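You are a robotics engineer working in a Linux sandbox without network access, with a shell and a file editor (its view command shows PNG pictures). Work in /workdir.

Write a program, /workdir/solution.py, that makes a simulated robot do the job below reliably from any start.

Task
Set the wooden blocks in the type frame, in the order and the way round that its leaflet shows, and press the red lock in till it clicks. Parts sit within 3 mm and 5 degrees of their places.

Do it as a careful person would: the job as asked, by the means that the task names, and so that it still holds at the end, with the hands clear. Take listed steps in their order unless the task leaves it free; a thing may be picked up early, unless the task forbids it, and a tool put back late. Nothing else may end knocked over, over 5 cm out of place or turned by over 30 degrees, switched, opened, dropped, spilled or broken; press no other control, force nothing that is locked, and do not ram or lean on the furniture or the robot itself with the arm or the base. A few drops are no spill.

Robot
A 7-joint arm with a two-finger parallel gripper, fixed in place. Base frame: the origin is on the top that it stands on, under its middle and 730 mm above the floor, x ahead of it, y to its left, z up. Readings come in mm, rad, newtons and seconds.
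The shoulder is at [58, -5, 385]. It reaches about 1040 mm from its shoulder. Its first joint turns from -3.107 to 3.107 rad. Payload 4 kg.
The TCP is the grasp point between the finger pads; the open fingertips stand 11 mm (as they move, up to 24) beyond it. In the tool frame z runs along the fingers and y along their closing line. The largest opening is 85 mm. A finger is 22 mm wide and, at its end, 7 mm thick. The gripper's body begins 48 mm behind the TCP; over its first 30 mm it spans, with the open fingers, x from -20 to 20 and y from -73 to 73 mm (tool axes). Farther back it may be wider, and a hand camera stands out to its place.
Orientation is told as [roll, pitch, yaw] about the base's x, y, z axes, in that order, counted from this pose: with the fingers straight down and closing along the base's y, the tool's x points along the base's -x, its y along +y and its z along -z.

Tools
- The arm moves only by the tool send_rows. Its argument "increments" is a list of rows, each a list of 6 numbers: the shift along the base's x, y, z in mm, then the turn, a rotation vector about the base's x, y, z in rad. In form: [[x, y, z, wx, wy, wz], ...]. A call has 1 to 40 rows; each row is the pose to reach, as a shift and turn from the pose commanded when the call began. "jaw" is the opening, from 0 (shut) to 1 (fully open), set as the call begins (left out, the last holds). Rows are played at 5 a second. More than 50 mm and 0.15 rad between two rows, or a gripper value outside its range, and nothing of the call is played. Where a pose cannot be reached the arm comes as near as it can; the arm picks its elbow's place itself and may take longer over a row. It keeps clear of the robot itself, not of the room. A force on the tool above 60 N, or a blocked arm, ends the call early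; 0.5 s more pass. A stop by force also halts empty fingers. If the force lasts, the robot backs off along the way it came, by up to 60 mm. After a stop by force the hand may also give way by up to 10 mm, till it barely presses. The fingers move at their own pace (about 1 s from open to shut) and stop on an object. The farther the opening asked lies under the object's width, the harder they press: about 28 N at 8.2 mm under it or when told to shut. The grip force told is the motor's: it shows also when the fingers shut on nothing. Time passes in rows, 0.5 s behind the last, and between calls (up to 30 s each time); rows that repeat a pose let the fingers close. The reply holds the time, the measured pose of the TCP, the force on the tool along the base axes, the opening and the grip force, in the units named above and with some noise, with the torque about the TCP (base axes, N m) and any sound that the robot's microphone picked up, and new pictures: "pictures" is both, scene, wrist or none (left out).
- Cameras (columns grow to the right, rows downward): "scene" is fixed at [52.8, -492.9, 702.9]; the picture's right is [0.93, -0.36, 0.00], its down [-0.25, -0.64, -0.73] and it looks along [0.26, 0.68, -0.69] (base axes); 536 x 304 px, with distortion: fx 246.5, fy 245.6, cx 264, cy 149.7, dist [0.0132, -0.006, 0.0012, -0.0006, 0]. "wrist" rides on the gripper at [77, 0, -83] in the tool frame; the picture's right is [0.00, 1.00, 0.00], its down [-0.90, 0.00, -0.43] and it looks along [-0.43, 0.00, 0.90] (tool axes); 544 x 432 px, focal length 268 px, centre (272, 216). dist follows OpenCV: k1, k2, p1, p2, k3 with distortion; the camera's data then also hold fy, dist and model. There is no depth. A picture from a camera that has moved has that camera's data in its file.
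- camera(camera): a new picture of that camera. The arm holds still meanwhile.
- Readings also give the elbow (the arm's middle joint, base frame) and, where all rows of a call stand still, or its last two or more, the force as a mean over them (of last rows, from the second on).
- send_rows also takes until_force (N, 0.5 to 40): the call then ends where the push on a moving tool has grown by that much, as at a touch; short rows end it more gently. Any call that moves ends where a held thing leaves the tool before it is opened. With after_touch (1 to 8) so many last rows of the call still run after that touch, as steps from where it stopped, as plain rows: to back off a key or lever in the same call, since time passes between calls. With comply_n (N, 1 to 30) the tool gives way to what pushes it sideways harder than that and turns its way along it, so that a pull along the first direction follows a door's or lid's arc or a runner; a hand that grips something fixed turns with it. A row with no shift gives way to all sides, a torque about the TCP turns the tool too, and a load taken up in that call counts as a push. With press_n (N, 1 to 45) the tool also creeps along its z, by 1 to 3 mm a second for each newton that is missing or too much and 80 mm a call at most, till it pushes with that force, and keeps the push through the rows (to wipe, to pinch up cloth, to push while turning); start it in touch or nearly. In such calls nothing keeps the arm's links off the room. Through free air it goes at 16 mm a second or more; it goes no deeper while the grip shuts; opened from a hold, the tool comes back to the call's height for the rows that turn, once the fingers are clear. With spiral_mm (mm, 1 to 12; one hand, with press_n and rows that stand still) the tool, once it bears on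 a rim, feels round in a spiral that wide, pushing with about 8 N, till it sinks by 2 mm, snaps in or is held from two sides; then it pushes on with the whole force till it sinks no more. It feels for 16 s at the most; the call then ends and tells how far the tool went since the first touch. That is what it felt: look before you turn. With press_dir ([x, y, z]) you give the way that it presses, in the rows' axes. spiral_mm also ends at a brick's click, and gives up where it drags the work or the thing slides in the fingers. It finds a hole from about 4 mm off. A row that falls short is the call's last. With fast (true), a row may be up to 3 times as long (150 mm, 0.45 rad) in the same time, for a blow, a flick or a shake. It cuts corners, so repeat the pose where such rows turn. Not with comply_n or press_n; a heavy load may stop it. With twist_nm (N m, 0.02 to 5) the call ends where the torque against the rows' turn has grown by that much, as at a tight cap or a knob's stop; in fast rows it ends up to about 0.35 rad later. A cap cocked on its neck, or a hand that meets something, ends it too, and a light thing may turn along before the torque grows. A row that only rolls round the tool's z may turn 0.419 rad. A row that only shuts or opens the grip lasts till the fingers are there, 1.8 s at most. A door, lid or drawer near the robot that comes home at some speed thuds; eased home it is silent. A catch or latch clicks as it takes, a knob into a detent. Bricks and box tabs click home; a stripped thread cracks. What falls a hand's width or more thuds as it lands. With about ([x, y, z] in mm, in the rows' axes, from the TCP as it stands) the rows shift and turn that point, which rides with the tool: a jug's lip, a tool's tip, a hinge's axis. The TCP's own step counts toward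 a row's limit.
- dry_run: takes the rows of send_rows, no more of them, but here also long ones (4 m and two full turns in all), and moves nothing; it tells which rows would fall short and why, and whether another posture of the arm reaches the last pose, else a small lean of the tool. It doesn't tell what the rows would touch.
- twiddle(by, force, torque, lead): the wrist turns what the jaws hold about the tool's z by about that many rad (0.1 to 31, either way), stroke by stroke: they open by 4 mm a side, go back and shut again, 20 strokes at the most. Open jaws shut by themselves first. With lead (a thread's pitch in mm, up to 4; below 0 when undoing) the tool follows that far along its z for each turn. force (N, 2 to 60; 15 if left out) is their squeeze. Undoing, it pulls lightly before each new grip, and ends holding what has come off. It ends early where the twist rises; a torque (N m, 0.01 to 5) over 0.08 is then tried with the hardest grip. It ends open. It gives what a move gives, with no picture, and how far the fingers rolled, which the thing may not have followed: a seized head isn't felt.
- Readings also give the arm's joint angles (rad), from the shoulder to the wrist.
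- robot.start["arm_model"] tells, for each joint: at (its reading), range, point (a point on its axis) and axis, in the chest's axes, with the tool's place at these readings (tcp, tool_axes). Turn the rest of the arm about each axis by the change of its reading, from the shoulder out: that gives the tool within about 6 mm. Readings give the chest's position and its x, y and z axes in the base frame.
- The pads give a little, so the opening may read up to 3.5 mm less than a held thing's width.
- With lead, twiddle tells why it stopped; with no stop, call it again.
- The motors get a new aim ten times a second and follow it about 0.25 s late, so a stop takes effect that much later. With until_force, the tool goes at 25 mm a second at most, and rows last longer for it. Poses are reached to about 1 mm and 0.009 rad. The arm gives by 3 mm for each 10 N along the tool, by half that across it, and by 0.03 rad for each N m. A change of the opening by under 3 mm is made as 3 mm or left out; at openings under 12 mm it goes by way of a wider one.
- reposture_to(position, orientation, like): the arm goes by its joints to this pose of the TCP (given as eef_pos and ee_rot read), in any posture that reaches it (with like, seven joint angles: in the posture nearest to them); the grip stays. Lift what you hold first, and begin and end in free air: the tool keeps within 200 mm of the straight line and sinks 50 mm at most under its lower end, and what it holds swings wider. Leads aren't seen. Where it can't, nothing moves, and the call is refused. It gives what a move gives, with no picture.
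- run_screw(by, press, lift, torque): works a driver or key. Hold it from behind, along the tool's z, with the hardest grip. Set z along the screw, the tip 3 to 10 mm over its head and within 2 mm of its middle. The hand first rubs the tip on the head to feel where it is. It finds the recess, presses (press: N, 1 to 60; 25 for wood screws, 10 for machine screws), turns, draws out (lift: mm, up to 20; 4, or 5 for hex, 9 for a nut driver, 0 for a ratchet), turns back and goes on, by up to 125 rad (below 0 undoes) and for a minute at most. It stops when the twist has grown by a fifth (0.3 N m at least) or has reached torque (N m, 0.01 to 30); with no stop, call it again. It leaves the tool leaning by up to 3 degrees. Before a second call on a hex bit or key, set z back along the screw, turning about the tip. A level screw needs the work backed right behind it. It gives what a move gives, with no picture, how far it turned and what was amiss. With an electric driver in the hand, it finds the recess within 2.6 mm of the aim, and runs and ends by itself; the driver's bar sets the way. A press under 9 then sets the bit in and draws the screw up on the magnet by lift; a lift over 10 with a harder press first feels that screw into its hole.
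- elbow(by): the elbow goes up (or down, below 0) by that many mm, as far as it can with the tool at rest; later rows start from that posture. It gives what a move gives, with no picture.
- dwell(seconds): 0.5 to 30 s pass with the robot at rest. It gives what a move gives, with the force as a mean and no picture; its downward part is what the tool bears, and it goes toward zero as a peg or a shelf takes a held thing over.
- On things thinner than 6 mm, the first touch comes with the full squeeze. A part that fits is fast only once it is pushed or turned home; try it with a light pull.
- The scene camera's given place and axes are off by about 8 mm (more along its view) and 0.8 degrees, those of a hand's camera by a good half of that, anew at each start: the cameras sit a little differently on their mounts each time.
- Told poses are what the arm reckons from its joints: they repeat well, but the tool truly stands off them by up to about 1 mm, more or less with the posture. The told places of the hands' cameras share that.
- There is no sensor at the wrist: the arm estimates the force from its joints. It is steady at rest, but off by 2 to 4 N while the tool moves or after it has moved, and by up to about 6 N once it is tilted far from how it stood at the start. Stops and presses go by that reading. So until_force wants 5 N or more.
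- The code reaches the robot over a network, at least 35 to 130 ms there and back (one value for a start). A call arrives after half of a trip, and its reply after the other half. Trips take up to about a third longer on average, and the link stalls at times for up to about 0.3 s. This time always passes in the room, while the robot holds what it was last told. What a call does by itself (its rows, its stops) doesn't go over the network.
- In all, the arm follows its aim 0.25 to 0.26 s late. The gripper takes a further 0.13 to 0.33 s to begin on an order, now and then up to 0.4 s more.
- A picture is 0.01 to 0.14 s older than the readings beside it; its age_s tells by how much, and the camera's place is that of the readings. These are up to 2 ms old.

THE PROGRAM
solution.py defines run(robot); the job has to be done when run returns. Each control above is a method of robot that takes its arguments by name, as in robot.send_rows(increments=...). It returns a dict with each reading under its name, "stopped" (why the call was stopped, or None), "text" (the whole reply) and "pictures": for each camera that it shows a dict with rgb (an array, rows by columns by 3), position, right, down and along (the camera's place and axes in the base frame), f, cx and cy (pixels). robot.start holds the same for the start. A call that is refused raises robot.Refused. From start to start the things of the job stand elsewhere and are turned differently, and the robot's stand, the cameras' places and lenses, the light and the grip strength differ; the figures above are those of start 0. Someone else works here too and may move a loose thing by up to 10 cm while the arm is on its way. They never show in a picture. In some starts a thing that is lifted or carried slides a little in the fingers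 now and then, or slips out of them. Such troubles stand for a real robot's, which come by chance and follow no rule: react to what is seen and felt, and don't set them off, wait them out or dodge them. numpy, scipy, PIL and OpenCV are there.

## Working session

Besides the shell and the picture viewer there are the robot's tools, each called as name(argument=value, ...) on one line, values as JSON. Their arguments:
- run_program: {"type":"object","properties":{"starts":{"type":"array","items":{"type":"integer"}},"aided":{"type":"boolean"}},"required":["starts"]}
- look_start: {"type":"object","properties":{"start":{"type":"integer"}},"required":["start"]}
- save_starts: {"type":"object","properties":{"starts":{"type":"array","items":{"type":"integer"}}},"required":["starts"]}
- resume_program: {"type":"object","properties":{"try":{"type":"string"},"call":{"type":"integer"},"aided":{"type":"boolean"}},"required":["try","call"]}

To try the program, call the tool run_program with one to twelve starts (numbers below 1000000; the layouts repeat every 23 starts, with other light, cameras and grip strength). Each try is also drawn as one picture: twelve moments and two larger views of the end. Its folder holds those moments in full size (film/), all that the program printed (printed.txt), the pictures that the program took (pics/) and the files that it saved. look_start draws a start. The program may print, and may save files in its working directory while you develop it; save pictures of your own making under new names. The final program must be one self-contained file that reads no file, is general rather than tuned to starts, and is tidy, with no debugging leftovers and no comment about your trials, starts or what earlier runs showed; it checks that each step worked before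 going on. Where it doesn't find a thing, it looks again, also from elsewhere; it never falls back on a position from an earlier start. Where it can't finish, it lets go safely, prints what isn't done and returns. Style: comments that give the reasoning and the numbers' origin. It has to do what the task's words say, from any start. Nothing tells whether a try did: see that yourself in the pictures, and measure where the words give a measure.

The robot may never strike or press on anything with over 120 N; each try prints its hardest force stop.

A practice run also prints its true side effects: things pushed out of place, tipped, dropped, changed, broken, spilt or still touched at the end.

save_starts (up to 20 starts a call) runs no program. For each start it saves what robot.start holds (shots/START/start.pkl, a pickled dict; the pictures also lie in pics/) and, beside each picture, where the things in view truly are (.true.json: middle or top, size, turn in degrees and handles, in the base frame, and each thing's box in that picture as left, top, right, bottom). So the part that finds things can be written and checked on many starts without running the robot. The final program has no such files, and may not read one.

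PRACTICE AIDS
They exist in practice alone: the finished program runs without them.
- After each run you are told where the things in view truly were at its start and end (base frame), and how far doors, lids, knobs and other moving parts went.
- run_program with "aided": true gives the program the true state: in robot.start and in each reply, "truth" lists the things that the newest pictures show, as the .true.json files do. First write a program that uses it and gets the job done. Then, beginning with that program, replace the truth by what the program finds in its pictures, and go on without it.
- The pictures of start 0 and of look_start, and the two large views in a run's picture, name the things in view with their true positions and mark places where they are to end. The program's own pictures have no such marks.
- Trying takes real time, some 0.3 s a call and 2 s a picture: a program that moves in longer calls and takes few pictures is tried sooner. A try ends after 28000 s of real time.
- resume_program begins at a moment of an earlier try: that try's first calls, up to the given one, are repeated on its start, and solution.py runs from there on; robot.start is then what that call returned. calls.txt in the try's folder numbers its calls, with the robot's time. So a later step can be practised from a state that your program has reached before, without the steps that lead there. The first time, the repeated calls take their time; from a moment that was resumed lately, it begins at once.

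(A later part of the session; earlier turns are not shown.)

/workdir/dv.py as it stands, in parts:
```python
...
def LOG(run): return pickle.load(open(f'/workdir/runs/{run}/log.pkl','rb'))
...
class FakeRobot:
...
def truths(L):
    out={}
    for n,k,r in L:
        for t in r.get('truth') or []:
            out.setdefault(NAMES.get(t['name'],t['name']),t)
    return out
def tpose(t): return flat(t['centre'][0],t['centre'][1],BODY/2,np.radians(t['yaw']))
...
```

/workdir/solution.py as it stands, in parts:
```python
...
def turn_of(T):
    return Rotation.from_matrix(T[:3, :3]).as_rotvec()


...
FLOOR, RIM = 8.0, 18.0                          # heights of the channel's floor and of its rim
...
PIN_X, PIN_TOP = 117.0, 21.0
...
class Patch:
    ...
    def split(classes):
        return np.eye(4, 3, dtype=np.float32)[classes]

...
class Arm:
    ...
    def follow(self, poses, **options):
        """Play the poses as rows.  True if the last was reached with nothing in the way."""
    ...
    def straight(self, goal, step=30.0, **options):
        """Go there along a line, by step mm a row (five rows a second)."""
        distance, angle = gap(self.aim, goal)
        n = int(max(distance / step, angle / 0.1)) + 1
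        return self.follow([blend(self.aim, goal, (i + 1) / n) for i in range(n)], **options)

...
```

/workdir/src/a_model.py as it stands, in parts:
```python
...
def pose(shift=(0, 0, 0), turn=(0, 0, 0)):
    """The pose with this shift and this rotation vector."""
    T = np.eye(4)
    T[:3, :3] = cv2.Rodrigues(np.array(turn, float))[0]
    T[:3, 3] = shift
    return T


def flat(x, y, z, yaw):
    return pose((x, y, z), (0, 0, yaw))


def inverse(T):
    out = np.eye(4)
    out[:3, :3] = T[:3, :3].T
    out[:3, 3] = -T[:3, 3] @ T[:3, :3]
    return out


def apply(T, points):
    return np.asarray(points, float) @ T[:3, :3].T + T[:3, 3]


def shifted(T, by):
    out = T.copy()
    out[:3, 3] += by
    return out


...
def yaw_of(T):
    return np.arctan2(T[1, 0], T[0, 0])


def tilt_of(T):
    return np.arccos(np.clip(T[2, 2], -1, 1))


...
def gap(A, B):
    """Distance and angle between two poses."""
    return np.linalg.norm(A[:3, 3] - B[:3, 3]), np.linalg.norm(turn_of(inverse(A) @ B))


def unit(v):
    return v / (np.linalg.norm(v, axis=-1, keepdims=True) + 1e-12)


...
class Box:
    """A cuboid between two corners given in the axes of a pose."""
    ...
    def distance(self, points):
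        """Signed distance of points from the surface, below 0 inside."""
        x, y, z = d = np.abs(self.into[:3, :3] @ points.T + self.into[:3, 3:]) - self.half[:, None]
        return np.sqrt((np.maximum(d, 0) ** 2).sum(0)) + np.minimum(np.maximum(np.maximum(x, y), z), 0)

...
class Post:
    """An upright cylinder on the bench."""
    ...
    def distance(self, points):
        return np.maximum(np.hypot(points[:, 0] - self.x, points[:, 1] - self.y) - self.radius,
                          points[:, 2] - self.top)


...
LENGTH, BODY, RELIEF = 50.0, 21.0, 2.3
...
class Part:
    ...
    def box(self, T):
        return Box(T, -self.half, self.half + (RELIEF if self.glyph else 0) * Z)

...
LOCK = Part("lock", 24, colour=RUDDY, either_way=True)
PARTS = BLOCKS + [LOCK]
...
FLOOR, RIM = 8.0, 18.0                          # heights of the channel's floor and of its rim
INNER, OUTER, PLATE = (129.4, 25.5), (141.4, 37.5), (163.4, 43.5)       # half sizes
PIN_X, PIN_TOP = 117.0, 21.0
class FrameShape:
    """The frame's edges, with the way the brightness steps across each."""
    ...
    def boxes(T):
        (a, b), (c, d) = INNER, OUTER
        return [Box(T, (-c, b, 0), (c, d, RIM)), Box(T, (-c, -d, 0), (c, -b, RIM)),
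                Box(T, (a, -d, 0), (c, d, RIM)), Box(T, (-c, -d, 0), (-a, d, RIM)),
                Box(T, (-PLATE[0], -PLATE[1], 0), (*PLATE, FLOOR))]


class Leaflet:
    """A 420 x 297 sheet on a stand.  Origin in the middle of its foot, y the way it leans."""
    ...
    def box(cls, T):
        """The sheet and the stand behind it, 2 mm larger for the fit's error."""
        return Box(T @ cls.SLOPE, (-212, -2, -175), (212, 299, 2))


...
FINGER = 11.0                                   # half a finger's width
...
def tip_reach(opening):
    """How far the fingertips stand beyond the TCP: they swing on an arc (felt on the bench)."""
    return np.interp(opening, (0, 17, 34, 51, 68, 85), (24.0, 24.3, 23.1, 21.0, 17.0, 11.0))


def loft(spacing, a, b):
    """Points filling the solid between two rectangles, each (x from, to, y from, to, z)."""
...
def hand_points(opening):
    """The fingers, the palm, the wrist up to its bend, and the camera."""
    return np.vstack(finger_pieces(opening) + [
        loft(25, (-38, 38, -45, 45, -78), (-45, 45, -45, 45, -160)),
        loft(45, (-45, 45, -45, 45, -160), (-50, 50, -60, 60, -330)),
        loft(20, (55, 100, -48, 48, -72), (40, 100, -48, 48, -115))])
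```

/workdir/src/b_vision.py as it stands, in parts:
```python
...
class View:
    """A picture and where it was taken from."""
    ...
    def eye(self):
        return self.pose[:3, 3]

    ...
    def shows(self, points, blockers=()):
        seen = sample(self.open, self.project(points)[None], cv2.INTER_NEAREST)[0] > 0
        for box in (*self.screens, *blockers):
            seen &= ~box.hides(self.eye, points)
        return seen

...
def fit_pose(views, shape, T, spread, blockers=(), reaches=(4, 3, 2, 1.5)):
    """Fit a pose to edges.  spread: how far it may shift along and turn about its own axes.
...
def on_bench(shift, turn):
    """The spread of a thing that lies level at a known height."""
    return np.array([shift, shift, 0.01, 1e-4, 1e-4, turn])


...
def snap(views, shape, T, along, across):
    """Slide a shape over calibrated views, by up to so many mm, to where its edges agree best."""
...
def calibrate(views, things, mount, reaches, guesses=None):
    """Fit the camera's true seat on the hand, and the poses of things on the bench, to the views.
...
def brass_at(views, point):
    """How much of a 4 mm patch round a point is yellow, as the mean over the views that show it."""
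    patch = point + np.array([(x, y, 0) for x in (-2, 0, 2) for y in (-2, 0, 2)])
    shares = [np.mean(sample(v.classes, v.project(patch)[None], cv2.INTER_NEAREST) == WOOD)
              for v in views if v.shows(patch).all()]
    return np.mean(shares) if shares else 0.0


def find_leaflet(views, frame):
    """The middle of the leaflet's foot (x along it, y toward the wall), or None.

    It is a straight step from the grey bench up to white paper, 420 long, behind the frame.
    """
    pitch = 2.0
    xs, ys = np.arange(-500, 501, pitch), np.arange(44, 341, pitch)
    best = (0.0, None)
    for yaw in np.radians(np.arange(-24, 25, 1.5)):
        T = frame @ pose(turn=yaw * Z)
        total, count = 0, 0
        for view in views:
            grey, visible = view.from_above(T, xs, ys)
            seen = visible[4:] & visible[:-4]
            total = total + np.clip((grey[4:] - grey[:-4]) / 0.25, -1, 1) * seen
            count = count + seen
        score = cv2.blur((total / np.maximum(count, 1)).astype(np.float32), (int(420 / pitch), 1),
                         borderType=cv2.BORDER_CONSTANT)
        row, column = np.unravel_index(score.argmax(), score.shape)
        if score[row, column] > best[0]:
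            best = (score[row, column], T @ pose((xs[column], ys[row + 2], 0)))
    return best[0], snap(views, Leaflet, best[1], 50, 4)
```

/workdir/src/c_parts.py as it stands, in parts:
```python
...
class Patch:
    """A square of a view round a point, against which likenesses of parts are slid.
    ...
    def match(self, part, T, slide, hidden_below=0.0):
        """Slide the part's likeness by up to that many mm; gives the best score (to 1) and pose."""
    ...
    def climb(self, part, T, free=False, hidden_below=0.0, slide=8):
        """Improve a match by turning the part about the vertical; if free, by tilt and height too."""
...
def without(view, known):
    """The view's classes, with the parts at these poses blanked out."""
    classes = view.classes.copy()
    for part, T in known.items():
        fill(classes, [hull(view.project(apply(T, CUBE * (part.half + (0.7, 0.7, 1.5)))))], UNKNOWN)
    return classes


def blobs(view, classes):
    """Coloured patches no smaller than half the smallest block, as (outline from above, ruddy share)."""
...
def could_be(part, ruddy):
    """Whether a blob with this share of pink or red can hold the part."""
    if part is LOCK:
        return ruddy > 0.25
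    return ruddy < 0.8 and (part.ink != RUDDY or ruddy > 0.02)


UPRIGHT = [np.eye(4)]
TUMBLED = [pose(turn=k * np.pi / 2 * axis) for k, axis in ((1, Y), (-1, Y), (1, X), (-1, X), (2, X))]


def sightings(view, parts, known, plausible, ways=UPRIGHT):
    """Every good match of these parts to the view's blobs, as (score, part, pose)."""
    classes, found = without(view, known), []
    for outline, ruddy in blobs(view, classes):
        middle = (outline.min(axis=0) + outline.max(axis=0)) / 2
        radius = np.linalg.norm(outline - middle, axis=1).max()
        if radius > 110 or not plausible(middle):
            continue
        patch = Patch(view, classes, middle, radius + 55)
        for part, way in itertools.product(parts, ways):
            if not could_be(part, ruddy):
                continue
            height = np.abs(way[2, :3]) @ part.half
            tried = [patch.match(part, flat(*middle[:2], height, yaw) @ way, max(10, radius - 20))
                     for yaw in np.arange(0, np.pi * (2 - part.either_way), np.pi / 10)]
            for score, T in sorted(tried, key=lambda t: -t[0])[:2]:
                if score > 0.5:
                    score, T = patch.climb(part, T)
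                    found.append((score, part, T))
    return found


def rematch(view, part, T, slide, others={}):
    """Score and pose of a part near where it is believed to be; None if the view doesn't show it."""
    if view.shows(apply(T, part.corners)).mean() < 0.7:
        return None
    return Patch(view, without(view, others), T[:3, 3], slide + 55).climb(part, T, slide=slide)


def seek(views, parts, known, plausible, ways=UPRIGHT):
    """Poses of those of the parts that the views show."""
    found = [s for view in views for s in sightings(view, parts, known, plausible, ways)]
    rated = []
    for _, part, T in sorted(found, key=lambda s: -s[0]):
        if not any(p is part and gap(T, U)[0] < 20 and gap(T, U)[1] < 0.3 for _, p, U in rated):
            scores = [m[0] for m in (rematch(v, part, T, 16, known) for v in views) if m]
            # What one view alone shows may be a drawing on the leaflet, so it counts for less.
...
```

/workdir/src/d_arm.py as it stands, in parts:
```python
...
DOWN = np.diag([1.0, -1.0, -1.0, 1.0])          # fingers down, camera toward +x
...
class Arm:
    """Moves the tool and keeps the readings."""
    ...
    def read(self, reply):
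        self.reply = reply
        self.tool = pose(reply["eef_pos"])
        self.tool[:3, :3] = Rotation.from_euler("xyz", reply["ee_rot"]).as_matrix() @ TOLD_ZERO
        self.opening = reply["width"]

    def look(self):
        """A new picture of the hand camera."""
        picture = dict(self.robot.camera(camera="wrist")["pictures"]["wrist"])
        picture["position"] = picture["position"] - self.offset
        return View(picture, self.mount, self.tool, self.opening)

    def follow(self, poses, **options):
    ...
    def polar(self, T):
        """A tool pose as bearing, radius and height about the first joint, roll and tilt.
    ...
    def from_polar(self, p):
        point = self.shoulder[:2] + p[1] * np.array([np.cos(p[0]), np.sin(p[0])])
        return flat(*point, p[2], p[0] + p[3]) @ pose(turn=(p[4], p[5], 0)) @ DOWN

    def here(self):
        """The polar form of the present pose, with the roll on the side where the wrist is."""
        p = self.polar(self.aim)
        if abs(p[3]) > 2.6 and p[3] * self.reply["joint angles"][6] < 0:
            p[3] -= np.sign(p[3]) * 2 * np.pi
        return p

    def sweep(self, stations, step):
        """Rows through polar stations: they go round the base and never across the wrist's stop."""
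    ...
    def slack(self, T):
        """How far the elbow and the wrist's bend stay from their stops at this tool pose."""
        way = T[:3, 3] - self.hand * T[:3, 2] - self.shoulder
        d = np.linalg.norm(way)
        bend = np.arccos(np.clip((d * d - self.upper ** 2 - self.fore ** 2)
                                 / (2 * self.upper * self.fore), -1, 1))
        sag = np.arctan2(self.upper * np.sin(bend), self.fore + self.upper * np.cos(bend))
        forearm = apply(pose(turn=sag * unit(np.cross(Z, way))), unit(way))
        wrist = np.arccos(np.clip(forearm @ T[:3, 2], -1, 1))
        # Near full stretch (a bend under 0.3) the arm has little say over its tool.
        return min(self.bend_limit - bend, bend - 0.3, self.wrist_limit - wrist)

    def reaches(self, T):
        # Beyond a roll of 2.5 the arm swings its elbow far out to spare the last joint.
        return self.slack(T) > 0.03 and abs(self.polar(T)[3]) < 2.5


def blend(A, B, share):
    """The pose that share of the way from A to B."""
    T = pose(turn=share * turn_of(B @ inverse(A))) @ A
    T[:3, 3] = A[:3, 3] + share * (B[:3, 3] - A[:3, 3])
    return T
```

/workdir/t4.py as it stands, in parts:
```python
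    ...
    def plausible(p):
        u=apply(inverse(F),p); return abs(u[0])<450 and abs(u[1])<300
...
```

```bash
cd /workdir; python3 - <<'E'
s=open('src/c_parts.py').read()
i=s.index('UPRIGHT = ')
s=s[:i]+'''UPRIGHT = [np.eye(4)]
TUMBLED = [pose(turn=k * np.pi / 2 * axis) for k, axis in ((1, Y), (-1, Y), (1, X), (-1, X), (2, X))]
MATCHED = 0.6       # right matches score 0.7 to 0.9; another letter of like width scores below them


def resting(part, xy, yaw, way):
    """The pose of a part that lies on the bench, turned over by way."""
    return flat(*xy, np.abs(way[2, :3]) @ part.half, yaw) @ way


def sightings(view, parts, known, plausible, ways):
    """Every good match of these parts to the view's blobs, as (score, part, pose)."""
    classes, found = without(view, known), []
    for outline, ruddy in blobs(view, classes):
        middle = (outline.min(axis=0) + outline.max(axis=0)) / 2
        radius = np.linalg.norm(outline - middle, axis=1).max()
        if radius > 110 or not plausible(middle) or not view.shows(outline).any():
            continue
        patch = Patch(view, classes, middle, radius + 55)
        for part, way in itertools.product(parts, ways):
            if could_be(part, ruddy):
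                tried = [patch.match(part, resting(part, middle[:2], yaw, way), max(10, radius - 20))
                         for yaw in np.arange(0, np.pi * (2 - part.either_way), np.pi / 10)]
                for score, T in sorted(tried, key=lambda t: -t[0])[:2]:
                    if score > MATCHED - 0.1:
                        found.append((*patch.climb(part, T), part))
    return found


def rematch(view, part, T, slide, others, **options):
    """Score and pose of a part near where it is believed to be; None if the view doesn't show it."""
    others = {p: U for p, U in others.items() if p is not part}
    if view.shows(apply(T, part.corners[1::2]), [p.box(U) for p, U in others.items()]).mean() < 0.7:
        return None
    patch = Patch(view, without(view, others), T[:3, 3], slide + 55)
    return patch.climb(part, T, slide=slide, **options)


def seek(views, parts, known, plausible, ways=UPRIGHT):
    """Poses of those of the parts that the views show."""
    found = [s for view in views for s in sightings(view, parts, known, plausible, ways)]
    rated = []
    for _, T, part in sorted(found, key=lambda s: -s[0]):
        if not any(p is part and gap(T, U)[0] < 20 and gap(T, U)[1] < 0.3 for _, U, p in rated):
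            scores = [m[0] for m in (rematch(v, part, T, 16, known) for v in views) if m]
            # The added middling score makes a match count for more the more views bear it out.
            rated.append((np.mean(scores + [MATCHED]), T, part))
    poses = {}
    for score, T, part in sorted(rated, key=lambda s: -s[0]):
        if score > MATCHED + 0.01 and part not in poses and all(
                gap(T, U)[0] > 18 for U in poses.values()):
            poses[part] = T
    return poses
'''
open('src/c_parts.py','w').write(s)

s=open('src/d_arm.py').read()
s=s.replace('''        picture = dict(self.robot.camera(camera="wrist")["pictures"]["wrist"])
        picture["position"] = picture["position"] - self.offset
        return View(picture, self.mount, self.tool, self.opening)
''','''        return self.view(self.robot.camera(camera="wrist"))

    def view(self, reply):
        picture = dict(reply["pictures"]["wrist"])
        picture["position"] = picture["position"] - self.offset
        return View(picture, self.mount, self.tool, self.opening)
''')
s=s.replace('''        """How far the elbow and the wrist's bend stay from their stops at this tool pose."""''','''        """How far the joints stay from their stops at this tool pose, in rad."""''')
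s=s.replace('''        # Near full stretch (a bend under 0.3) the arm has little say over its tool.
        return min(self.bend_limit - bend, bend - 0.3, self.wrist_limit - wrist)

    def reaches(self, T):
        # Beyond a roll of 2.5 the arm swings its elbow far out to spare the last joint.
        return self.slack(T) > 0.03 and abs(self.polar(T)[3]) < 2.5
''','''        # Near full stretch (a bend under 0.3) the arm has little say over its tool.
        slack = min(self.bend_limit - bend, bend - 0.3, self.wrist_limit - wrist)
        if np.arctan2(way[1], way[0]) > 0.3:
            # On its left the upper arm must lean 0.45 forward, to keep clear of the robot's mast.
            slack = min(slack, np.arccos(way[2] / d) - (bend - sag) - 0.45)
        return slack

    def reaches(self, T):
        # Beyond a roll of 2.5 the arm swings its elbow far out to spare the last joint.
        return self.slack(T) > 0.03 and abs(self.polar(T)[3]) < 2.5
''')
open('src/d_arm.py','w').write(s)
E
cat > src/e_plan.py <<'E'


# ---------------------------------------------------------------- planning

CARRY = 42.0        # height of a carried part's underside: 10 over the row, and no far fall
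ENTRY = 2.5         # a part goes down this far right of its place, then slides up to it
# The robot's own stand, measured in its pictures, with 8 mm to spare: foot, plate, column, mast.
STAND = [Post(0, 0, 124, 76), Box(np.eye(4), (-130, -143, 60), (128, 223, 109)),
         Post(60, 0, 60, 440), Post(-70, 130, 50, 1200)]


def slot(part):
    """A part's place in the frame's axes.

    The row has 2.8 mm of slack.  The blocks use half of it, so that the lock goes in freely.
    """
    i = PARTS.index(part)
    x = -INNER[0] + sum(p.width + 0.15 for p in PARTS[:i]) + 0.3 + part.width / 2
    return pose((PIN_X if part is LOCK else x, 0, FLOOR + BODY / 2))


def raised(tool, part, G):
    """The tool pose above this one at which a part, sitting at G in the hand, is at carrying height."""
    return shifted(tool, max(20.0, CARRY - apply(tool @ G, part.corners)[:, 2].min()) * Z)


class Grip:
    """How the fingers take a part: G is the part's pose in the tool's axes."""

    def __init__(self, part, G, spare=14, cost=0.0):
        self.part, self.G, self.cost = part, G, cost
        self.axis = int(np.abs(G[1, :3]).argmax())
        self.span = int(2 * part.half[self.axis])
        self.opening = self.span + spare

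    def load(self):
        """Points of the shut hand and of the part in it."""
        w, l, h = self.part.half
        body = loft(12, (-w, w, -l, l, -h), (-w, w, -l, l, h))
        return np.vstack([hand_points(self.span), apply(self.G, body)])


def grips(part, T, axes, leans, shifts, depths, spares):
    """Ways to take a part that lies at T between two of its faces, the plainest first."""
    found = []
    for axis, sign, lean, depth in itertools.product(axes, (1, -1), leans, depths):
        closing = sign * T[:3, axis]
        if abs(closing[2]) > 0.6:
            continue
        down = unit(closing * closing[2] - Z)
        square = pose(T[:3, 3])
        square[:3, :3] = np.c_[np.cross(closing, down), closing, down]
        tip = tip_reach(2 * part.half[axis] - 2)
        pad = apply(pose(turn=-lean * Y), loft(2, (-FINGER, FINGER, 0, 0, tip),
                                               (-FINGER, FINGER, 0, 0, tip - 30)))
        # The pad's lowest corner goes to that depth below the part's middle, and the patch
        # where it touches the part is centred on it.
        sink = depth - pad[:, 2].max()
        touching = pad[:, 2] + sink > -np.abs(down @ T[:3, :3]) @ part.half
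        room = np.abs(square[:3, 0] @ T[:3, :3]) @ part.half - 3
        for shift, spare in itertools.product(shifts, spares):
            if abs(shift) < room:
                tool = square @ pose((shift - pad[touching, 0].mean(), 0, sink), -lean * Y)
                cost = 20 * abs(lean) + 0.5 * abs(shift) + 0.6 * (14 - spare) - 0.3 * depth
                found.append(Grip(part, inverse(tool) @ T, spare, cost))
    return sorted(found, key=lambda g: g.cost)


def row_grips(part, T, leans=(0, -0.12, 0.12, -0.24, 0.24, -0.36, 0.36), spares=(14, 8)):
    """Grips with which the part can go into the channel.

    They take it by its ends and stop 1 mm above its middle: that is 1.5 above the rim.
    """
    return grips(part, T, (1,), leans, (0, -2.5, 2.5, -5, 5, -9, 9), (-1,), spares)


class Room:
    """What is known of the bench, and the search for ways through it."""

    def __init__(self, arm):
        self.arm = arm
        self.frame, self.leaflet = None, None
        self.fixed = list(STAND)
        self.parts = {}

    def furnish(self, frame, leaflet):
        self.frame, self.leaflet = frame, leaflet
        # Beside the job's 80 cm of bench lie other jobs' low things, and their leaflets behind.
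        self.fixed = STAND + FrameShape.boxes(frame) + [
            leaflet, Box(frame, (-900, 430, 0), (900, 600, 900)),
            Box(frame, (400, -130, 0), (500, 130, 28)), Box(frame, (500, -240, 0), (900, 430, 45)),
            Box(frame, (-900, -240, 0), (-420, 430, 45)),
            Box(frame, (460, 160, 0), (900, 430, 270)), Box(frame, (-900, 160, 0), (-460, 430, 270))]

    def clearance(self, tool, points, but=None):
        """The least distance of points, given in the tool's axes, from anything."""
        points = apply(tool, points)
        things = self.fixed + [p.box(T) for p, T in self.parts.items() if p is not but]
        return min(points[:, 2].min(), *(thing.distance(points).min() for thing in things))

    def lane(self, tool, grip, opening):
        """The least clearance of the hand, shut and open, on its way down to a part and back."""
        top = raised(tool, grip.part, grip.G)
        if not (self.arm.reaches(tool) and self.arm.reaches(top)):
            return -np.inf
        least = np.inf
        for share, width in ((0, opening), (0, grip.span), (0.3, opening), (1, opening)):
            least = min(least, self.clearance(blend(tool, top, share), hand_points(width), grip.part))
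            if least < 0:
                break
        return least

    def takes(self, candidates, T):
        """Those of the grips that the hand can reach at a part's pose, the best first."""
        rated = []
        for grip in candidates:
            tool = T @ inverse(grip.G)
            room = self.lane(tool, grip, grip.opening)
            if room > 1.0:
                cost = grip.cost + 3 * max(0, 4 - room) + 2 * max(0, abs(self.arm.polar(tool)[3]) - 1.8)
                rated.append((cost, grip))
            # No grip further down the list can beat one that is cheaper than its bare cost.
            while rated and min(c for c, _ in rated) <= grip.cost + 1e-6:
                rated.sort(key=lambda r: r[0])
                yield rated.pop(0)[1]
        yield from (grip for _, grip in sorted(rated, key=lambda r: r[0]))

    def way_in(self, grip):
        """The part's pose in its slot if this grip can set it there, else None."""
        place = self.frame @ slot(grip.part)
        ways = [place @ pose(turn=k * np.pi * Z) for k in range(1 + grip.part.either_way)]
        ways = [T for T in ways if grip.axis == 1
                and self.lane(T @ inverse(grip.G), grip, grip.span + 8) > 0.4]
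        return min(ways, key=lambda T: abs(self.arm.polar(T @ inverse(grip.G))[3]), default=None)

    def way_down(self, grip, near):
        """A pose on the bench at which this grip can leave the part in a better state, else None."""
        part = grip.part
        spots = apply(self.frame, [(x, y, 0) for x in range(-320, 321, 20) for y in range(-180, 181, 20)])
        things = self.fixed + [p.box(T) for p, T in self.parts.items() if p is not part]
        room = np.min([thing.distance(spots + 5 * Z) for thing in things], axis=0)
        radius = np.linalg.norm((spots - self.arm.shoulder)[:, :2], axis=1)
        spots = spots[(room > 55) & (radius > 280) & (radius < 620)]
        spots = spots[np.argsort(np.linalg.norm(spots - near[:3, 3], axis=1))][:60:4]
        # A part that lies on its face needs two quarter turns, with a new grip between them.
        ways = UPRIGHT if near[2, 2] > -0.7 else TUMBLED[:4]
        for spot, way, turn in itertools.product(spots, ways, (0, 1, -1, 2, -2, 3, -3, 4)):
            T = resting(part, spot[:2], yaw_of(self.frame) + turn * np.pi / 4, way)
            if self.lane(T @ inverse(grip.G), grip, grip.span + 14) > 3 and (
                    ways is not UPRIGHT or self.straight_in(part, T, row_grips(part, T, spares=(14,)))):
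                return T
        return None

    def straight_in(self, part, T, candidates):
        return next((g for g in self.takes(candidates, T) if self.way_in(g) is not None), None)

    def plan(self, part, into_row):
        """The grip to take a part with: one that leads into the row, else one to set it down afresh."""
        T = self.parts[part]
        grip = self.straight_in(part, T, row_grips(part, T)) if into_row and T[2, 2] > 0.7 else None
        if grip:
            return grip
        leans = np.arange(-1.2, 0.8, 0.15) if T[2, 2] < 0.7 else np.arange(-0.75, 0.8, 0.15)
        candidates = grips(part, T, range(3), leans, (0, -6, 6, -12, 12, -18, 18), (4, -1), (14, 7))
        return next((g for g in self.takes(candidates, T) if self.way_down(g, T) is not None), None)

    def route(self, goal, points, but=None):
        """Rows to the goal that keep these points of the hand clear of things, or None."""
        arm = self.arm
        start, end = arm.here(), arm.polar(goal)
        # Where the hand begins or ends in a tight spot, no more than that can be asked on the way.
        room = min(8.0, *(self.clearance(T, points, but) - 1 for T in (arm.aim, goal)))
        slack = min(0.01, arm.slack(arm.aim) - 0.01)
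        detours = [[]]
        if self.frame is not None:
            hubs = [apply(self.frame, (x, y, z)) for x in range(-320, 321, 80) for y in (-160, -80, 0, 80)
                    for z in (max(start[2], end[2]), max(start[2], end[2]) + 50, 310)]
            hubs.sort(key=lambda h: 2 * h[2] + sum(np.linalg.norm(h - T[:3, 3]) for T in (arm.aim, goal)))
            for hub in hubs:
                at = arm.polar(pose(hub))[:3]
                detours.append([np.r_[at, start[3:]], np.r_[at, end[3:]]])
        for detour in detours:
            poses = arm.sweep([start, *detour, end], 30)
            if all(arm.slack(T) > slack and self.clearance(T, points, but) > room for T in poses):
                return poses
        return None
E
cat > t7.py <<'E'
from dv import *
def mkroom(s):
    L=LOG(f'007_start{s}'); m,F,Q=pickle.load(open(f'tmp/cal{s}.pkl','rb')); tr=truths(L)
    arm=Arm(FakeRobot(L[0][2])); room=Room(arm); t=tr.get('type leaflet')
    LT=flat(*t['centre'][:2],0,np.radians(t['yaw']))@pose((0,-95.5,0)) if t else F@flat(320,241,0,-0.14)
    room.furnish(F,Leaflet.box(LT)); room.parts={p:tpose(tr[p.name]) for p in PARTS}
    return arm,room
def goto(arm,room,goal,pts,but=None):
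    r=room.route(goal,pts,but)
    if r is None: s='NOROUTE'
    else:
        d=len(arm.sweep([arm.here(),arm.polar(goal)],30)); s='' if len(r)==d else 'via(z%.0f)'%max(T[2,3] for T in r)
    arm.aim=goal; arm.reply['joint angles'][6]=arm.polar(goal)[3]
    return s
def simulate(arm,room,tag):
    arm.aim=arm.from_polar(np.r_[arm.polar(room.frame)[:2],170,0,0,0]); line=''; t0=time.time()
    for p in PARTS:
        for k in range(4):
            g=room.plan(p,True)
            if g is None: line+=' | %s NOGRIP'%p.name; room.parts[p]=room.frame@slot(p); break
            T=room.parts[p]; tool=T@inverse(g.G); top=raised(tool,p,g.G)
            a=goto(arm,room,top,hand_points(g.opening))
            D=room.way_in(g); direct=D is not None
            if not direct: D=room.way_down(g,T)
            b=goto(arm,room,raised(D@inverse(g.G),p,g.G),g.load(),p)
            if not direct or g.cost>2 or a or b: line+=' | %s%s ax%d l%.2f c%.1f cl%.1f %s %s'%(p.name,'' if direct else '*',g.axis,tilt_of(tool@DOWN),g.cost,room.lane(tool,g,g.opening),a,b)
            room.parts[p]=D
            if direct: break
    print(tag,'%.0fs'%(time.time()-t0),line,flush=True)
if __name__=='__main__':
    for s in map(int,sys.argv[1:]): simulate(*mkroom(s),s)
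E
export OMP_NUM_THREADS=1 OPENBLAS_NUM_THREADS=1; (python3 t7.py 0 1 2 3 4 5 > tmp/o1 2>&1 &  python3 t7.py 6 7 8 9 10 11 > tmp/o2 2>&1; wait); cat tmp/o1 tmp/o2
```

```text
0 3s  | drop ax1 l0.24 c5.1 cl11.7   | T ax1 l0.24 c5.1 cl11.7   | N ax1 l0.12 c2.7 cl11.7   | I* ax1 l0.45 c9.3 cl6.9  
1 3s  | drop ax1 l0.24 c5.1 cl11.7   | T ax1 l0.12 c3.9 cl11.7   | N ax1 l0.12 c2.7 cl11.7   | I* ax1 l0.45 c10.8 cl6.7   | P ax1 l0.12 c2.7 cl11.7   | lock ax1 l0.24 c6.3 cl4.6  
2 4s  | P* ax0 l0.00 c-1.2 cl6.6   | leaf* ax0 l0.00 c-1.2 cl6.7  
3 1s 
4 3s  | drop ax1 l0.12 c2.7 cl11.7   | T ax1 l0.12 c2.7 cl11.7   | I* ax0 l0.30 c6.3 cl3.9   | leaf* ax0 l0.00 c-1.2 cl6.7  
5 4s  | drop* ax0 l0.00 c-1.2 cl6.6   | drop ax1 l0.12 c2.7 cl11.7   | I ax1 l0.36 c10.0 cl2.8   | R* ax0 l0.00 c-1.2 cl6.7   | leaf* ax0 l0.00 c-1.2 cl6.7  
6 3s  | drop* ax0 l0.00 c-1.2 cl6.6   | P* ax0 l0.45 c7.8 cl6.6  
7 4s  | T ax1 l0.00 c1.6 cl11.7 via(z75) via(z75) | I ax1 l0.24 c6.3 cl11.7   | P* ax0 l0.60 c10.8 cl6.6   | leaf* ax0 l0.00 c-1.2 cl6.7  
8 2s 
9 1s 
10 2s  | drop ax1 l0.12 c2.7 cl11.7   | T ax1 l0.12 c2.7 cl9.2   | I* ax0 l0.30 c19.5 cl1.6  
11 2s  | P* ax0 l0.00 c-1.2 cl6.6  
```

```bash
cd /workdir; cat > src/f_job.py <<'E'


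# ---------------------------------------------------------------- the job

HIGH, LOW = 290.0, 170.0        # heights to look from; at the first the fingers clear the leaflet
# The stretch of bench on which the parts can lie, in the frame's axes.
CELLS = np.array([(x, y, BODY) for x in range(-380, 381, 40) for y in range(-220, 261, 40)], float)


class Stuck(Exception):
    """The job can't go on."""


class Job:
    def __init__(self, robot):
        self.robot = robot
        self.arm = Arm(robot)
        self.room = Room(self.arm)
        self.parts = self.room.parts            # the pose of each part whose place is known
        self.held = None                        # the grip, while a part is in the hand
        self.first_view, self.first_tool = self.arm.view(robot.start), self.arm.tool

    # ------------------------------------------------------------ looking

    def look(self):
        view = self.arm.look()
        view.screens = self.room.screens
        return view

    def look_at(self, frame, points, weights, rolls, heights, across=(-200, -100, 0, 100, 200)):
        """Take a picture from where the most of these points show, near ones counting most."""
        arm, rated = self.arm, []
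        sight = copy.copy(self.first_view)
        sight.screens = self.room.screens
        for x, y, z, roll in itertools.product(range(-320, 321, 80), across, heights, rolls):
            tool = arm.from_polar([*arm.polar(frame @ pose((x, y, z)))[:3], roll, 0, 0])
            if arm.reaches(tool) and self.room.clearance(tool, hand_points(85)) > 15:
                sight.pose = tool @ inverse(self.first_tool) @ self.first_view.pose
                near = np.minimum(1, (1.3 * (z + 83) / np.linalg.norm(points - sight.eye, axis=1)) ** 3)
                rated.append((np.sum(weights * near * sight.shows(points)) / np.sqrt(z), tool))
        for _, tool in sorted(rated, key=lambda r: -r[0])[:6]:
            if self.go(tool, 85):
                return self.look()
        raise Stuck("there is no free place to look from")

    def survey(self):
        """Find the frame, the leaflet and the parts, and calibrate the camera on them."""
        arm = self.arm
        pictures = [View(self.robot.start["pictures"]["scene"]), self.first_view]
        start = arm.here()
        # Out to where the arm is clear of its mast at the looking height.
        arm.follow(arm.sweep([start, np.r_[start[0], max(start[1], 470), HIGH, start[3:]]], 30))
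        for _ in range(3):
            guess = max(map(spot_frame, pictures), key=lambda s: s[0])[1]
            # The guess may be half a turn out, so both sides count alike.
            cells, views = apply(guess, CELLS - 20 * Y), []
            weights = np.exp(-np.sum(((CELLS - 20 * Y) / (400, 220, np.inf)) ** 2, axis=1))
            for roll in np.sign(arm.here()[3] + 1e-9) * np.array([1.7, 0, -1.7]):
                views.append(self.look_at(guess, cells, weights, [roll], [HIGH], (-100, -50, 0, 50, 100)))
                weights[views[-1].shows(cells)] *= 0.6
            if self.take_stock(views, guess):
                break
            pictures = views + [View(self.robot.camera(camera="scene")["pictures"]["scene"])]
        else:
            raise Stuck("the type frame was not found")
        # Two nearer views from opposite sides pin down the camera's height and the frame.
        frame = self.room.frame
        points = np.array([apply(frame, (x, 0, RIM)) for x in (-150, -75, 0, 75, 150)]
                          + [T[:3, 3] for T in self.parts.values()])
        weights = np.r_[np.full(5, 3.0), np.ones(len(self.parts))]
        for roll in np.sign(arm.here()[3]) * np.array([1.7, -1.7]):
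            views.append(self.look_at(frame, points, weights, [roll], [LOW]))
        self.fit_all(views, frame, (2, 1.5, 1.5))

    def take_stock(self, views, guess):
        """Make out the bench in the first views.  False if the frame isn't where it was guessed."""
        def plausible(point):
            return np.all(np.abs(apply(inverse(guess), point)[:2]) < (385, 280))

        parts = seek(views, PARTS, {}, plausible)
        # Till the camera is calibrated the views disagree by some 15 mm, so each is matched
        # alone.  The blocks serve for that, as their edges are far stronger than the frame's.
        alone = {}
        for view, (part, T) in itertools.product(views, parts.items()):
            match = rematch(view, part, T, 16, {})
            if match and match[0] > MATCHED:
                alone[view, part] = fit_pose([view], part, match[1], (3, 3, 3, 0.01, 0.01, 0.1),
                                             reaches=(2, 2))[0]
        if len(alone) < 6:
            return False
        self.arm.mount, parts, _ = calibrate(views, parts, self.arm.mount, (2, 2), alone)
        frame, support = fit_pose(views, FrameShape, snap(views, FrameShape, guess, 30, 30),
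                                  on_bench(3, 0.02), reaches=(2, 1.5))
        right, left = (brass_at(views, apply(frame, (x, 0, PIN_TOP - 2))) for x in (PIN_X, -PIN_X))
        if support < 0.6 or abs(right - left) < 0.15:
            return False
        frame = frame @ pose(turn=np.pi * (left > right) * Z)
        self.room.furnish(frame, find_leaflet(views, frame))
        # What was taken for a part may have been one of the leaflet's drawings.
        for view in views:
            view.screens = self.room.screens
        for part, T in parts.items():
            scores = [m[0] for m in (rematch(v, part, T, 4, parts) for v in views) if m]
            if scores and np.mean(scores) > MATCHED:
                self.parts[part] = T
        self.parts.update(seek(views, self.missing(), self.parts, self.plausible))
        self.fit_all(views, frame, (2, 1.5))
        return True

    def fit_all(self, views, frame, reaches):
        self.arm.mount, poses, support = calibrate(views, {**self.parts, FrameShape: frame},
                                                   self.arm.mount, reaches)
        self.room.furnish(poses.pop(FrameShape), self.room.leaflet)
        self.parts.update(poses)
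        note('fit_all', support, self.arm.mount[:3, 3], turn_of(self.arm.mount) * 1e3, self.room.frame[:2, 3], np.degrees(yaw_of(self.room.frame)), [p.name for p in self.missing()])

    def plausible(self, point):
        x, y, _ = apply(inverse(self.room.frame), point)
        return -250 < y < 330 and abs(x) < (395 if abs(y) < 140 else 460)

    def missing(self):
        return [part for part in PARTS if part not in self.parts]

    def fit(self, view, part, T):
        """A part's pose by its edges: level at the height of T, or else in any pose that fits better."""
        blockers = FrameShape.boxes(self.room.frame)[:4] + [
            p.box(U) for p, U in self.parts.items() if p is not part]
        T, support = fit_pose([view], part, T, on_bench(3, 0.1) if T[2, 2] > 0.999 else
                              (3, 3, 3, 0.1, 0.1, 0.1), blockers)
        note('fit', part.name, '%.2f' % support, T[:3, 3], np.degrees(yaw_of(T)))
        return T

    def update(self, view):
        """Bring what is known of the parts up to date with a picture taken with the hand empty."""
        for part, T in list(self.parts.items()):
            if np.linalg.norm(T[:3, 3] - view.eye) > 300:
                continue
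            in_row = self.in_row(part)
            match = rematch(view, part, T, 8, self.parts, hidden_below=RIM * in_row)
            if match:
                note('match', part.name, '%.2f' % match[0], gap(match[1], T))
            if match and match[0] < MATCHED - 0.1 * in_row:
                del self.parts[part]
            elif match:
                self.parts[part] = self.fit(view, part, match[1])
                if self.in_row(part):
                    note('   in row', part.name, apply(inverse(self.room.frame @ slot(part)), self.parts[part][:3, 3]))
                    self.parts[part] = self.room.frame @ slot(part)
        if self.missing():
            for part, T in seek([view], self.missing(), self.parts, self.plausible).items():
                self.parts[part] = self.fit(view, part, T)

    def search(self, part, near):
        """Look over the bench for a part, first round the point where it was last."""
        cells = apply(self.room.frame, CELLS)
        weights = 1 + 20 * np.exp(-(np.linalg.norm(cells - near, axis=1) / 130) ** 2)
        weights *= np.min([thing.distance(cells) for thing in self.room.fixed], axis=0) > 0
        for _ in range(8):
            view = self.look_at(self.room.frame, cells, weights, (-2, -1, 0, 1, 2), (LOW, HIGH))
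            self.update(view)
            if part in self.parts:
                return
            weights[view.shows(cells)] *= 0.05
        raise Stuck(f"the {part.name} was not found")

    def in_row(self, part):
        """Whether the part is known to lie in its place, by the task's 3 mm and 5 degrees."""
        if part not in self.parts:
            return False
        place = self.room.frame @ slot(part)
        return any(np.all(np.less(gap(self.parts[part], place @ pose(turn=k * np.pi * Z)),
                                  (3, np.radians(5)))) for k in range(1 + part.either_way))

    # ------------------------------------------------------------ moving parts

    def go(self, goal, opening):
        """Take the empty hand there, opening it on the way."""
        poses = self.room.route(goal, hand_points(opening))
        return poses is not None and self.arm.follow(poses, jaw=opening / 85)

    def holding(self):
        """The pads give up to 3.5 mm; on nothing the fingers shut by the full 10 asked."""
        return -5 < self.arm.opening - self.held.span < 2

    def let_go(self, spare):
        """Open the fingers and lift them off."""
        arm, grip = self.arm, self.held
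        self.held = None
        arm.grip(grip.span + spare)
        arm.straight(raised(arm.aim, grip.part, grip.G))

    def take(self, part, into_row):
        """Pick the part up.  False if it wasn't where it was believed to be, or didn't come."""
        arm, room, believed = self.arm, self.room, self.parts[part]
        grip = room.plan(part, into_row)
        if grip is None:
            raise Stuck(f"the fingers can't get at the {part.name}")
        note('TAKE', part.name, 'axis', grip.axis, 'cost %.1f' % grip.cost, grip.opening, grip.G[:3, 3])
        if not self.go(raised(believed @ inverse(grip.G), part, grip.G), grip.opening):
            return False
        self.update(self.look())
        if part not in self.parts or np.any(np.greater(gap(self.parts[part], believed), (6, 0.1))):
            return False
        tool = self.parts[part] @ inverse(grip.G)
        if room.lane(tool, grip, grip.opening) < 0.5:
            return False
        top = raised(tool, part, grip.G)
        arm.straight(blend(top, tool, 0.4))
        arm.aim = arm.tool
        if not arm.straight(tool, step=3, until_force=8):
            arm.straight(top)
            return False
        self.held = grip
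        arm.grip(grip.span - 10)
        if not self.holding():
            self.let_go(grip.opening - grip.span)
            return False
        # The fingers have centred the part between them.
        grip.G = shifted(grip.G, (apply(inverse(arm.tool), self.parts.pop(part)[:3, 3])
                                  - grip.G[:3, 3]) * (1, 0, 1))
        arm.straight(raised(arm.aim, part, grip.G), step=12)
        return True

    def carry(self, place):
        """Bring the held part over a pose and see how it sits; gives the view, or None if it is lost."""
        arm, grip = self.arm, self.held
        poses = self.room.route(raised(place @ inverse(grip.G), grip.part, grip.G), grip.load())
        if poses is None:
            raise Stuck(f"there is no free way for the {grip.part.name}")
        if self.holding():
            arm.follow(poses)
        if not self.holding():
            return None
        view = self.look()
        T, support = fit_pose([view], grip.part, arm.tool @ grip.G, (3, 1, 3, 0.005, 0.1, 0.005))
        note('in hand %.2f' % support, (inverse(arm.tool @ grip.G) @ T)[:3, 3], turn_of(inverse(arm.tool @ grip.G) @ T) * 1e3)
        T, support = fit_pose([view], grip.part, arm.tool @ grip.G, (2, 1, 0.05, 0.001, 0.001, 0.001))
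        note('   tight %.2f' % support, (inverse(arm.tool @ grip.G) @ T)[:3, 3], turn_of(inverse(arm.tool @ grip.G) @ T) * 1e3)
        grip.G = inverse(arm.tool) @ T
        return view

    def set_down(self, near):
        """Leave the held part on the bench, where it is better to take."""
        arm, grip = self.arm, self.held
        place = self.room.way_down(grip, near)
        if place is None:
            raise Stuck(f"there is no place to set the {grip.part.name} down")
        if not self.carry(place):
            return
        tool = place @ inverse(grip.G)
        arm.straight(shifted(tool, 6 * Z), step=12)
        arm.straight(shifted(tool, -3 * Z), step=1.5, until_force=6)
        self.parts[grip.part] = place
        self.let_go(14)

    def set_in(self, place):
        """Lower the held part into the channel and slide it to its place."""
        arm, room, grip = self.arm, self.room, self.held
        part, turn = grip.part, inverse(room.frame @ slot(grip.part)) @ place
        view = self.carry(room.frame @ pose(ENTRY * X) @ slot(part) @ turn)
        if not view:
            return
        # The frame is fitted in the same picture as the part, so the errors of arm and camera cancel.
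        blockers = [p.box(T) for p, T in self.parts.items()] + [part.box(arm.tool @ grip.G)]
        frame, support = fit_pose([view], FrameShape, room.frame, (0.3, 1, 0.01, 1e-4, 1e-4, 0.005),
                                  blockers, (3, 2, 1.5))
        note('frame %.2f' % support, (inverse(room.frame) @ frame)[:3, 3], turn_of(inverse(room.frame) @ frame) * 1e3)

        def at(along, across, up):
            return frame @ pose((along, across, up)) @ slot(part) @ turn @ inverse(grip.G)

        def where():
            return apply(inverse(frame @ slot(part)), (arm.tool @ grip.G)[:3, 3])

        along, above = ENTRY, (PIN_TOP if part is LOCK else RIM) - FLOOR + 3
        arm.straight(at(along, 0, above), step=4, until_force=8)
        note('above', where())
        if part is LOCK:
            arm.straight(at(-0.8, 0, above), step=1.5, until_force=8)
            along = -0.2
        for across in (0, 0.7, -0.7, 1.4, -1.4):
            arm.aim = arm.tool
            arm.follow([at(along, across, above - 1)] + [at(along, across, up) for up in np.arange(above - 2, -2.1, -1.5)], until_force=6)
            note('down', across, where())
            if where()[2] < 8:
                break
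            arm.straight(at(along, across, above))
        else:
            raise Stuck(f"the {part.name} won't go into the channel")
        if part is LOCK:
            arm.straight(at(along, across, -8), step=1, until_force=30)
            note('pressed', where())
        else:
            arm.aim = arm.tool
            arm.straight(at(0, where()[1], where()[2] + 0.7), step=1.5, until_force=8)
            note('slid', where())
        self.parts[part] = room.frame @ slot(part)
        self.let_go(8)
        self.update(self.look())

    def work(self):
        self.survey()
        last = {part: apply(self.room.frame, (0, 0, 0)) for part in PARTS}
        for _ in range(40):
            last.update({part: T[:3, 3] for part, T in self.parts.items()})
            part = next((p for p in PARTS if not self.in_row(p)), None)
            if part is None:
                return
            if part not in self.parts:
                self.search(part, last[part])
                continue
            before = self.parts[part]
            if self.take(part, True):
                place = self.room.way_in(self.held)
                if place is None:
                    self.set_down(before)
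                else:
                    self.set_in(place)
                if self.held:
                    note('LOST', part.name)
                    last[part] = self.arm.tool[:3, 3] * (1, 1, 0)
                    self.held = None
        raise Stuck("too many attempts failed")


def run(robot):
    job = Job(robot)
    try:
        job.work()
    except Stuck as why:
        print("Not done:", why)
E
python3 - <<'E'
s=open('/workdir/src/e_plan.py').read()
s=s.replace('''        self.fixed = list(STAND)
''','''        self.fixed, self.screens = list(STAND), []
''').replace('''        self.frame, self.leaflet = frame, leaflet
''','''        self.frame, self.leaflet, self.screens = frame, leaflet, [Leaflet.box(leaflet)]
''').replace('''FrameShape.boxes(frame) + [
            leaflet, Box''','''FrameShape.boxes(frame) + self.screens + [
            Box''')
open('/workdir/src/e_plan.py','w').write(s)
s=open('/workdir/src/b_vision.py').read()
s=s.replace("    return best[0], snap(views, Leaflet, best[1], 50, 4)","    return snap(views, Leaflet, best[1], 50, 4)").replace("(x along it, y toward the wall), or None.","(x along it, y toward the wall).").replace("    best = (0.0, None)\n    for yaw in np.radians(np.arange(-24","    best = (-np.inf, None)\n    for yaw in np.radians(np.arange(-24")
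open('/workdir/src/b_vision.py','w').write(s)
E
sed -i 's/room.furnish(F,Leaflet.box(LT))/room.furnish(F,LT)/' t7.py
cat > shim.py <<'E'


# ---- development shim (not part of the final program)
import pickle as _pk, traceback as _tb
np.set_printoptions(precision=2,suppress=True,linewidth=200)
_out=open('notes.txt','w')
def note(*a): print(*[np.round(x,2) if isinstance(x,(float,tuple)) else x for x in a],file=_out,flush=True)
class _Spy:
    def __init__(s, r): s._r=r; s.start=r.start; s.Refused=r.Refused; s.log=[('start',{},r.start)]
    def __getattr__(s, n):
        f=getattr(s._r,n)
        def g(**k):
            out=f(**k); s.log.append((n,k,out))
            extra=[l for l in out['text'].split('\n') if l.split(':')[0] not in ('clock','eef_pos','ee_rot','force','mean force','wrist_torque','width','grasp_force','joint angles','elbow','chest position','chest axes',"joints allow a turn about the tool's z of",'stops so far')]
            if n=='send_rows': note('   #%d t=%.0f'%(len(s.log)-1,out['clock']),len(k['increments']),{a:round(b,2) for a,b in k.items() if a!='increments'} or '',out['eef_pos'],'F',out['force'],'w',out['width'],[e[:130] for e in extra] or '')
            else: note('   #%d'%(len(s.log)-1),n)
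            return out
        return g
_run=run
def run(robot):
    spy=_Spy(robot)
    try: _run(spy)
    except Exception: print(_tb.format_exc())
    finally: _pk.dump(spy.log,open('log.pkl','wb'))
E
cat > build.sh <<'E'
cd /workdir; cat src/*.py shim.py > solution.py; python3 -m py_compile solution.py
E
sh build.sh; echo "def note(*a): print(*a)" >> dv.py
```

```text
(no output)
```

run_program(starts=[9], aided=true)

```text
start 9: the program ran to its end; ended at 192 s after 99 calls; force stops 0; side effects: none; picture: runs/010_start9/film.png
truly, at the start (base frame, mm): drop block middle [218.0, 402.0, 12.0], turned 94.0 degrees; letter t block middle [79.0, 436.0, 12.0], turned 164.0 degrees; letter n block middle [416.0, 405.0, 12.0], turned 171.0 degrees; letter i block middle [306.0, 435.0, 12.0], turned 118.0 degrees; letter r block middle [303.0, 198.0, 12.0], turned 100.0 degrees; letter p block middle [380.0, 197.0, 12.0], turned 22.0 degrees; leaf block middle [634.0, 419.0, 12.0], turned -72.0 degrees; red lock middle [197.0, 461.0, 10.0], turned -84.0 degrees; type leaflet middle [450.0, 31.0, 133.0], turned 174.0 degrees
truly, at the end (base frame, mm): drop block middle [456.0, 315.0, 20.0], turned 180.0 degrees; letter t block middle [427.0, 315.0, 20.0], turned 180.0 degrees; letter n block middle [391.0, 315.0, 20.0], turned 180.0 degrees; letter i block middle [362.0, 315.0, 20.0], turned 0.0 degrees; letter r block middle [333.0, 315.0, 20.0], turned -180.0 degrees; letter p block middle [298.0, 315.0, 20.0], turned -180.0 degrees; leaf block middle [634.0, 419.0, 12.0], turned -72.0 degrees; red lock middle [197.0, 461.0, 10.0], turned -84.0 degrees; type leaflet middle [450.0, 31.0, 133.0], turned 174.0 degrees;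 green tape middle [780.0, 345.0, 10.0], turned 180.0 degrees; blue ink middle [765.0, 435.0, 14.0], turned -160.0 degrees
Not done: the fingers can't get at the T
```

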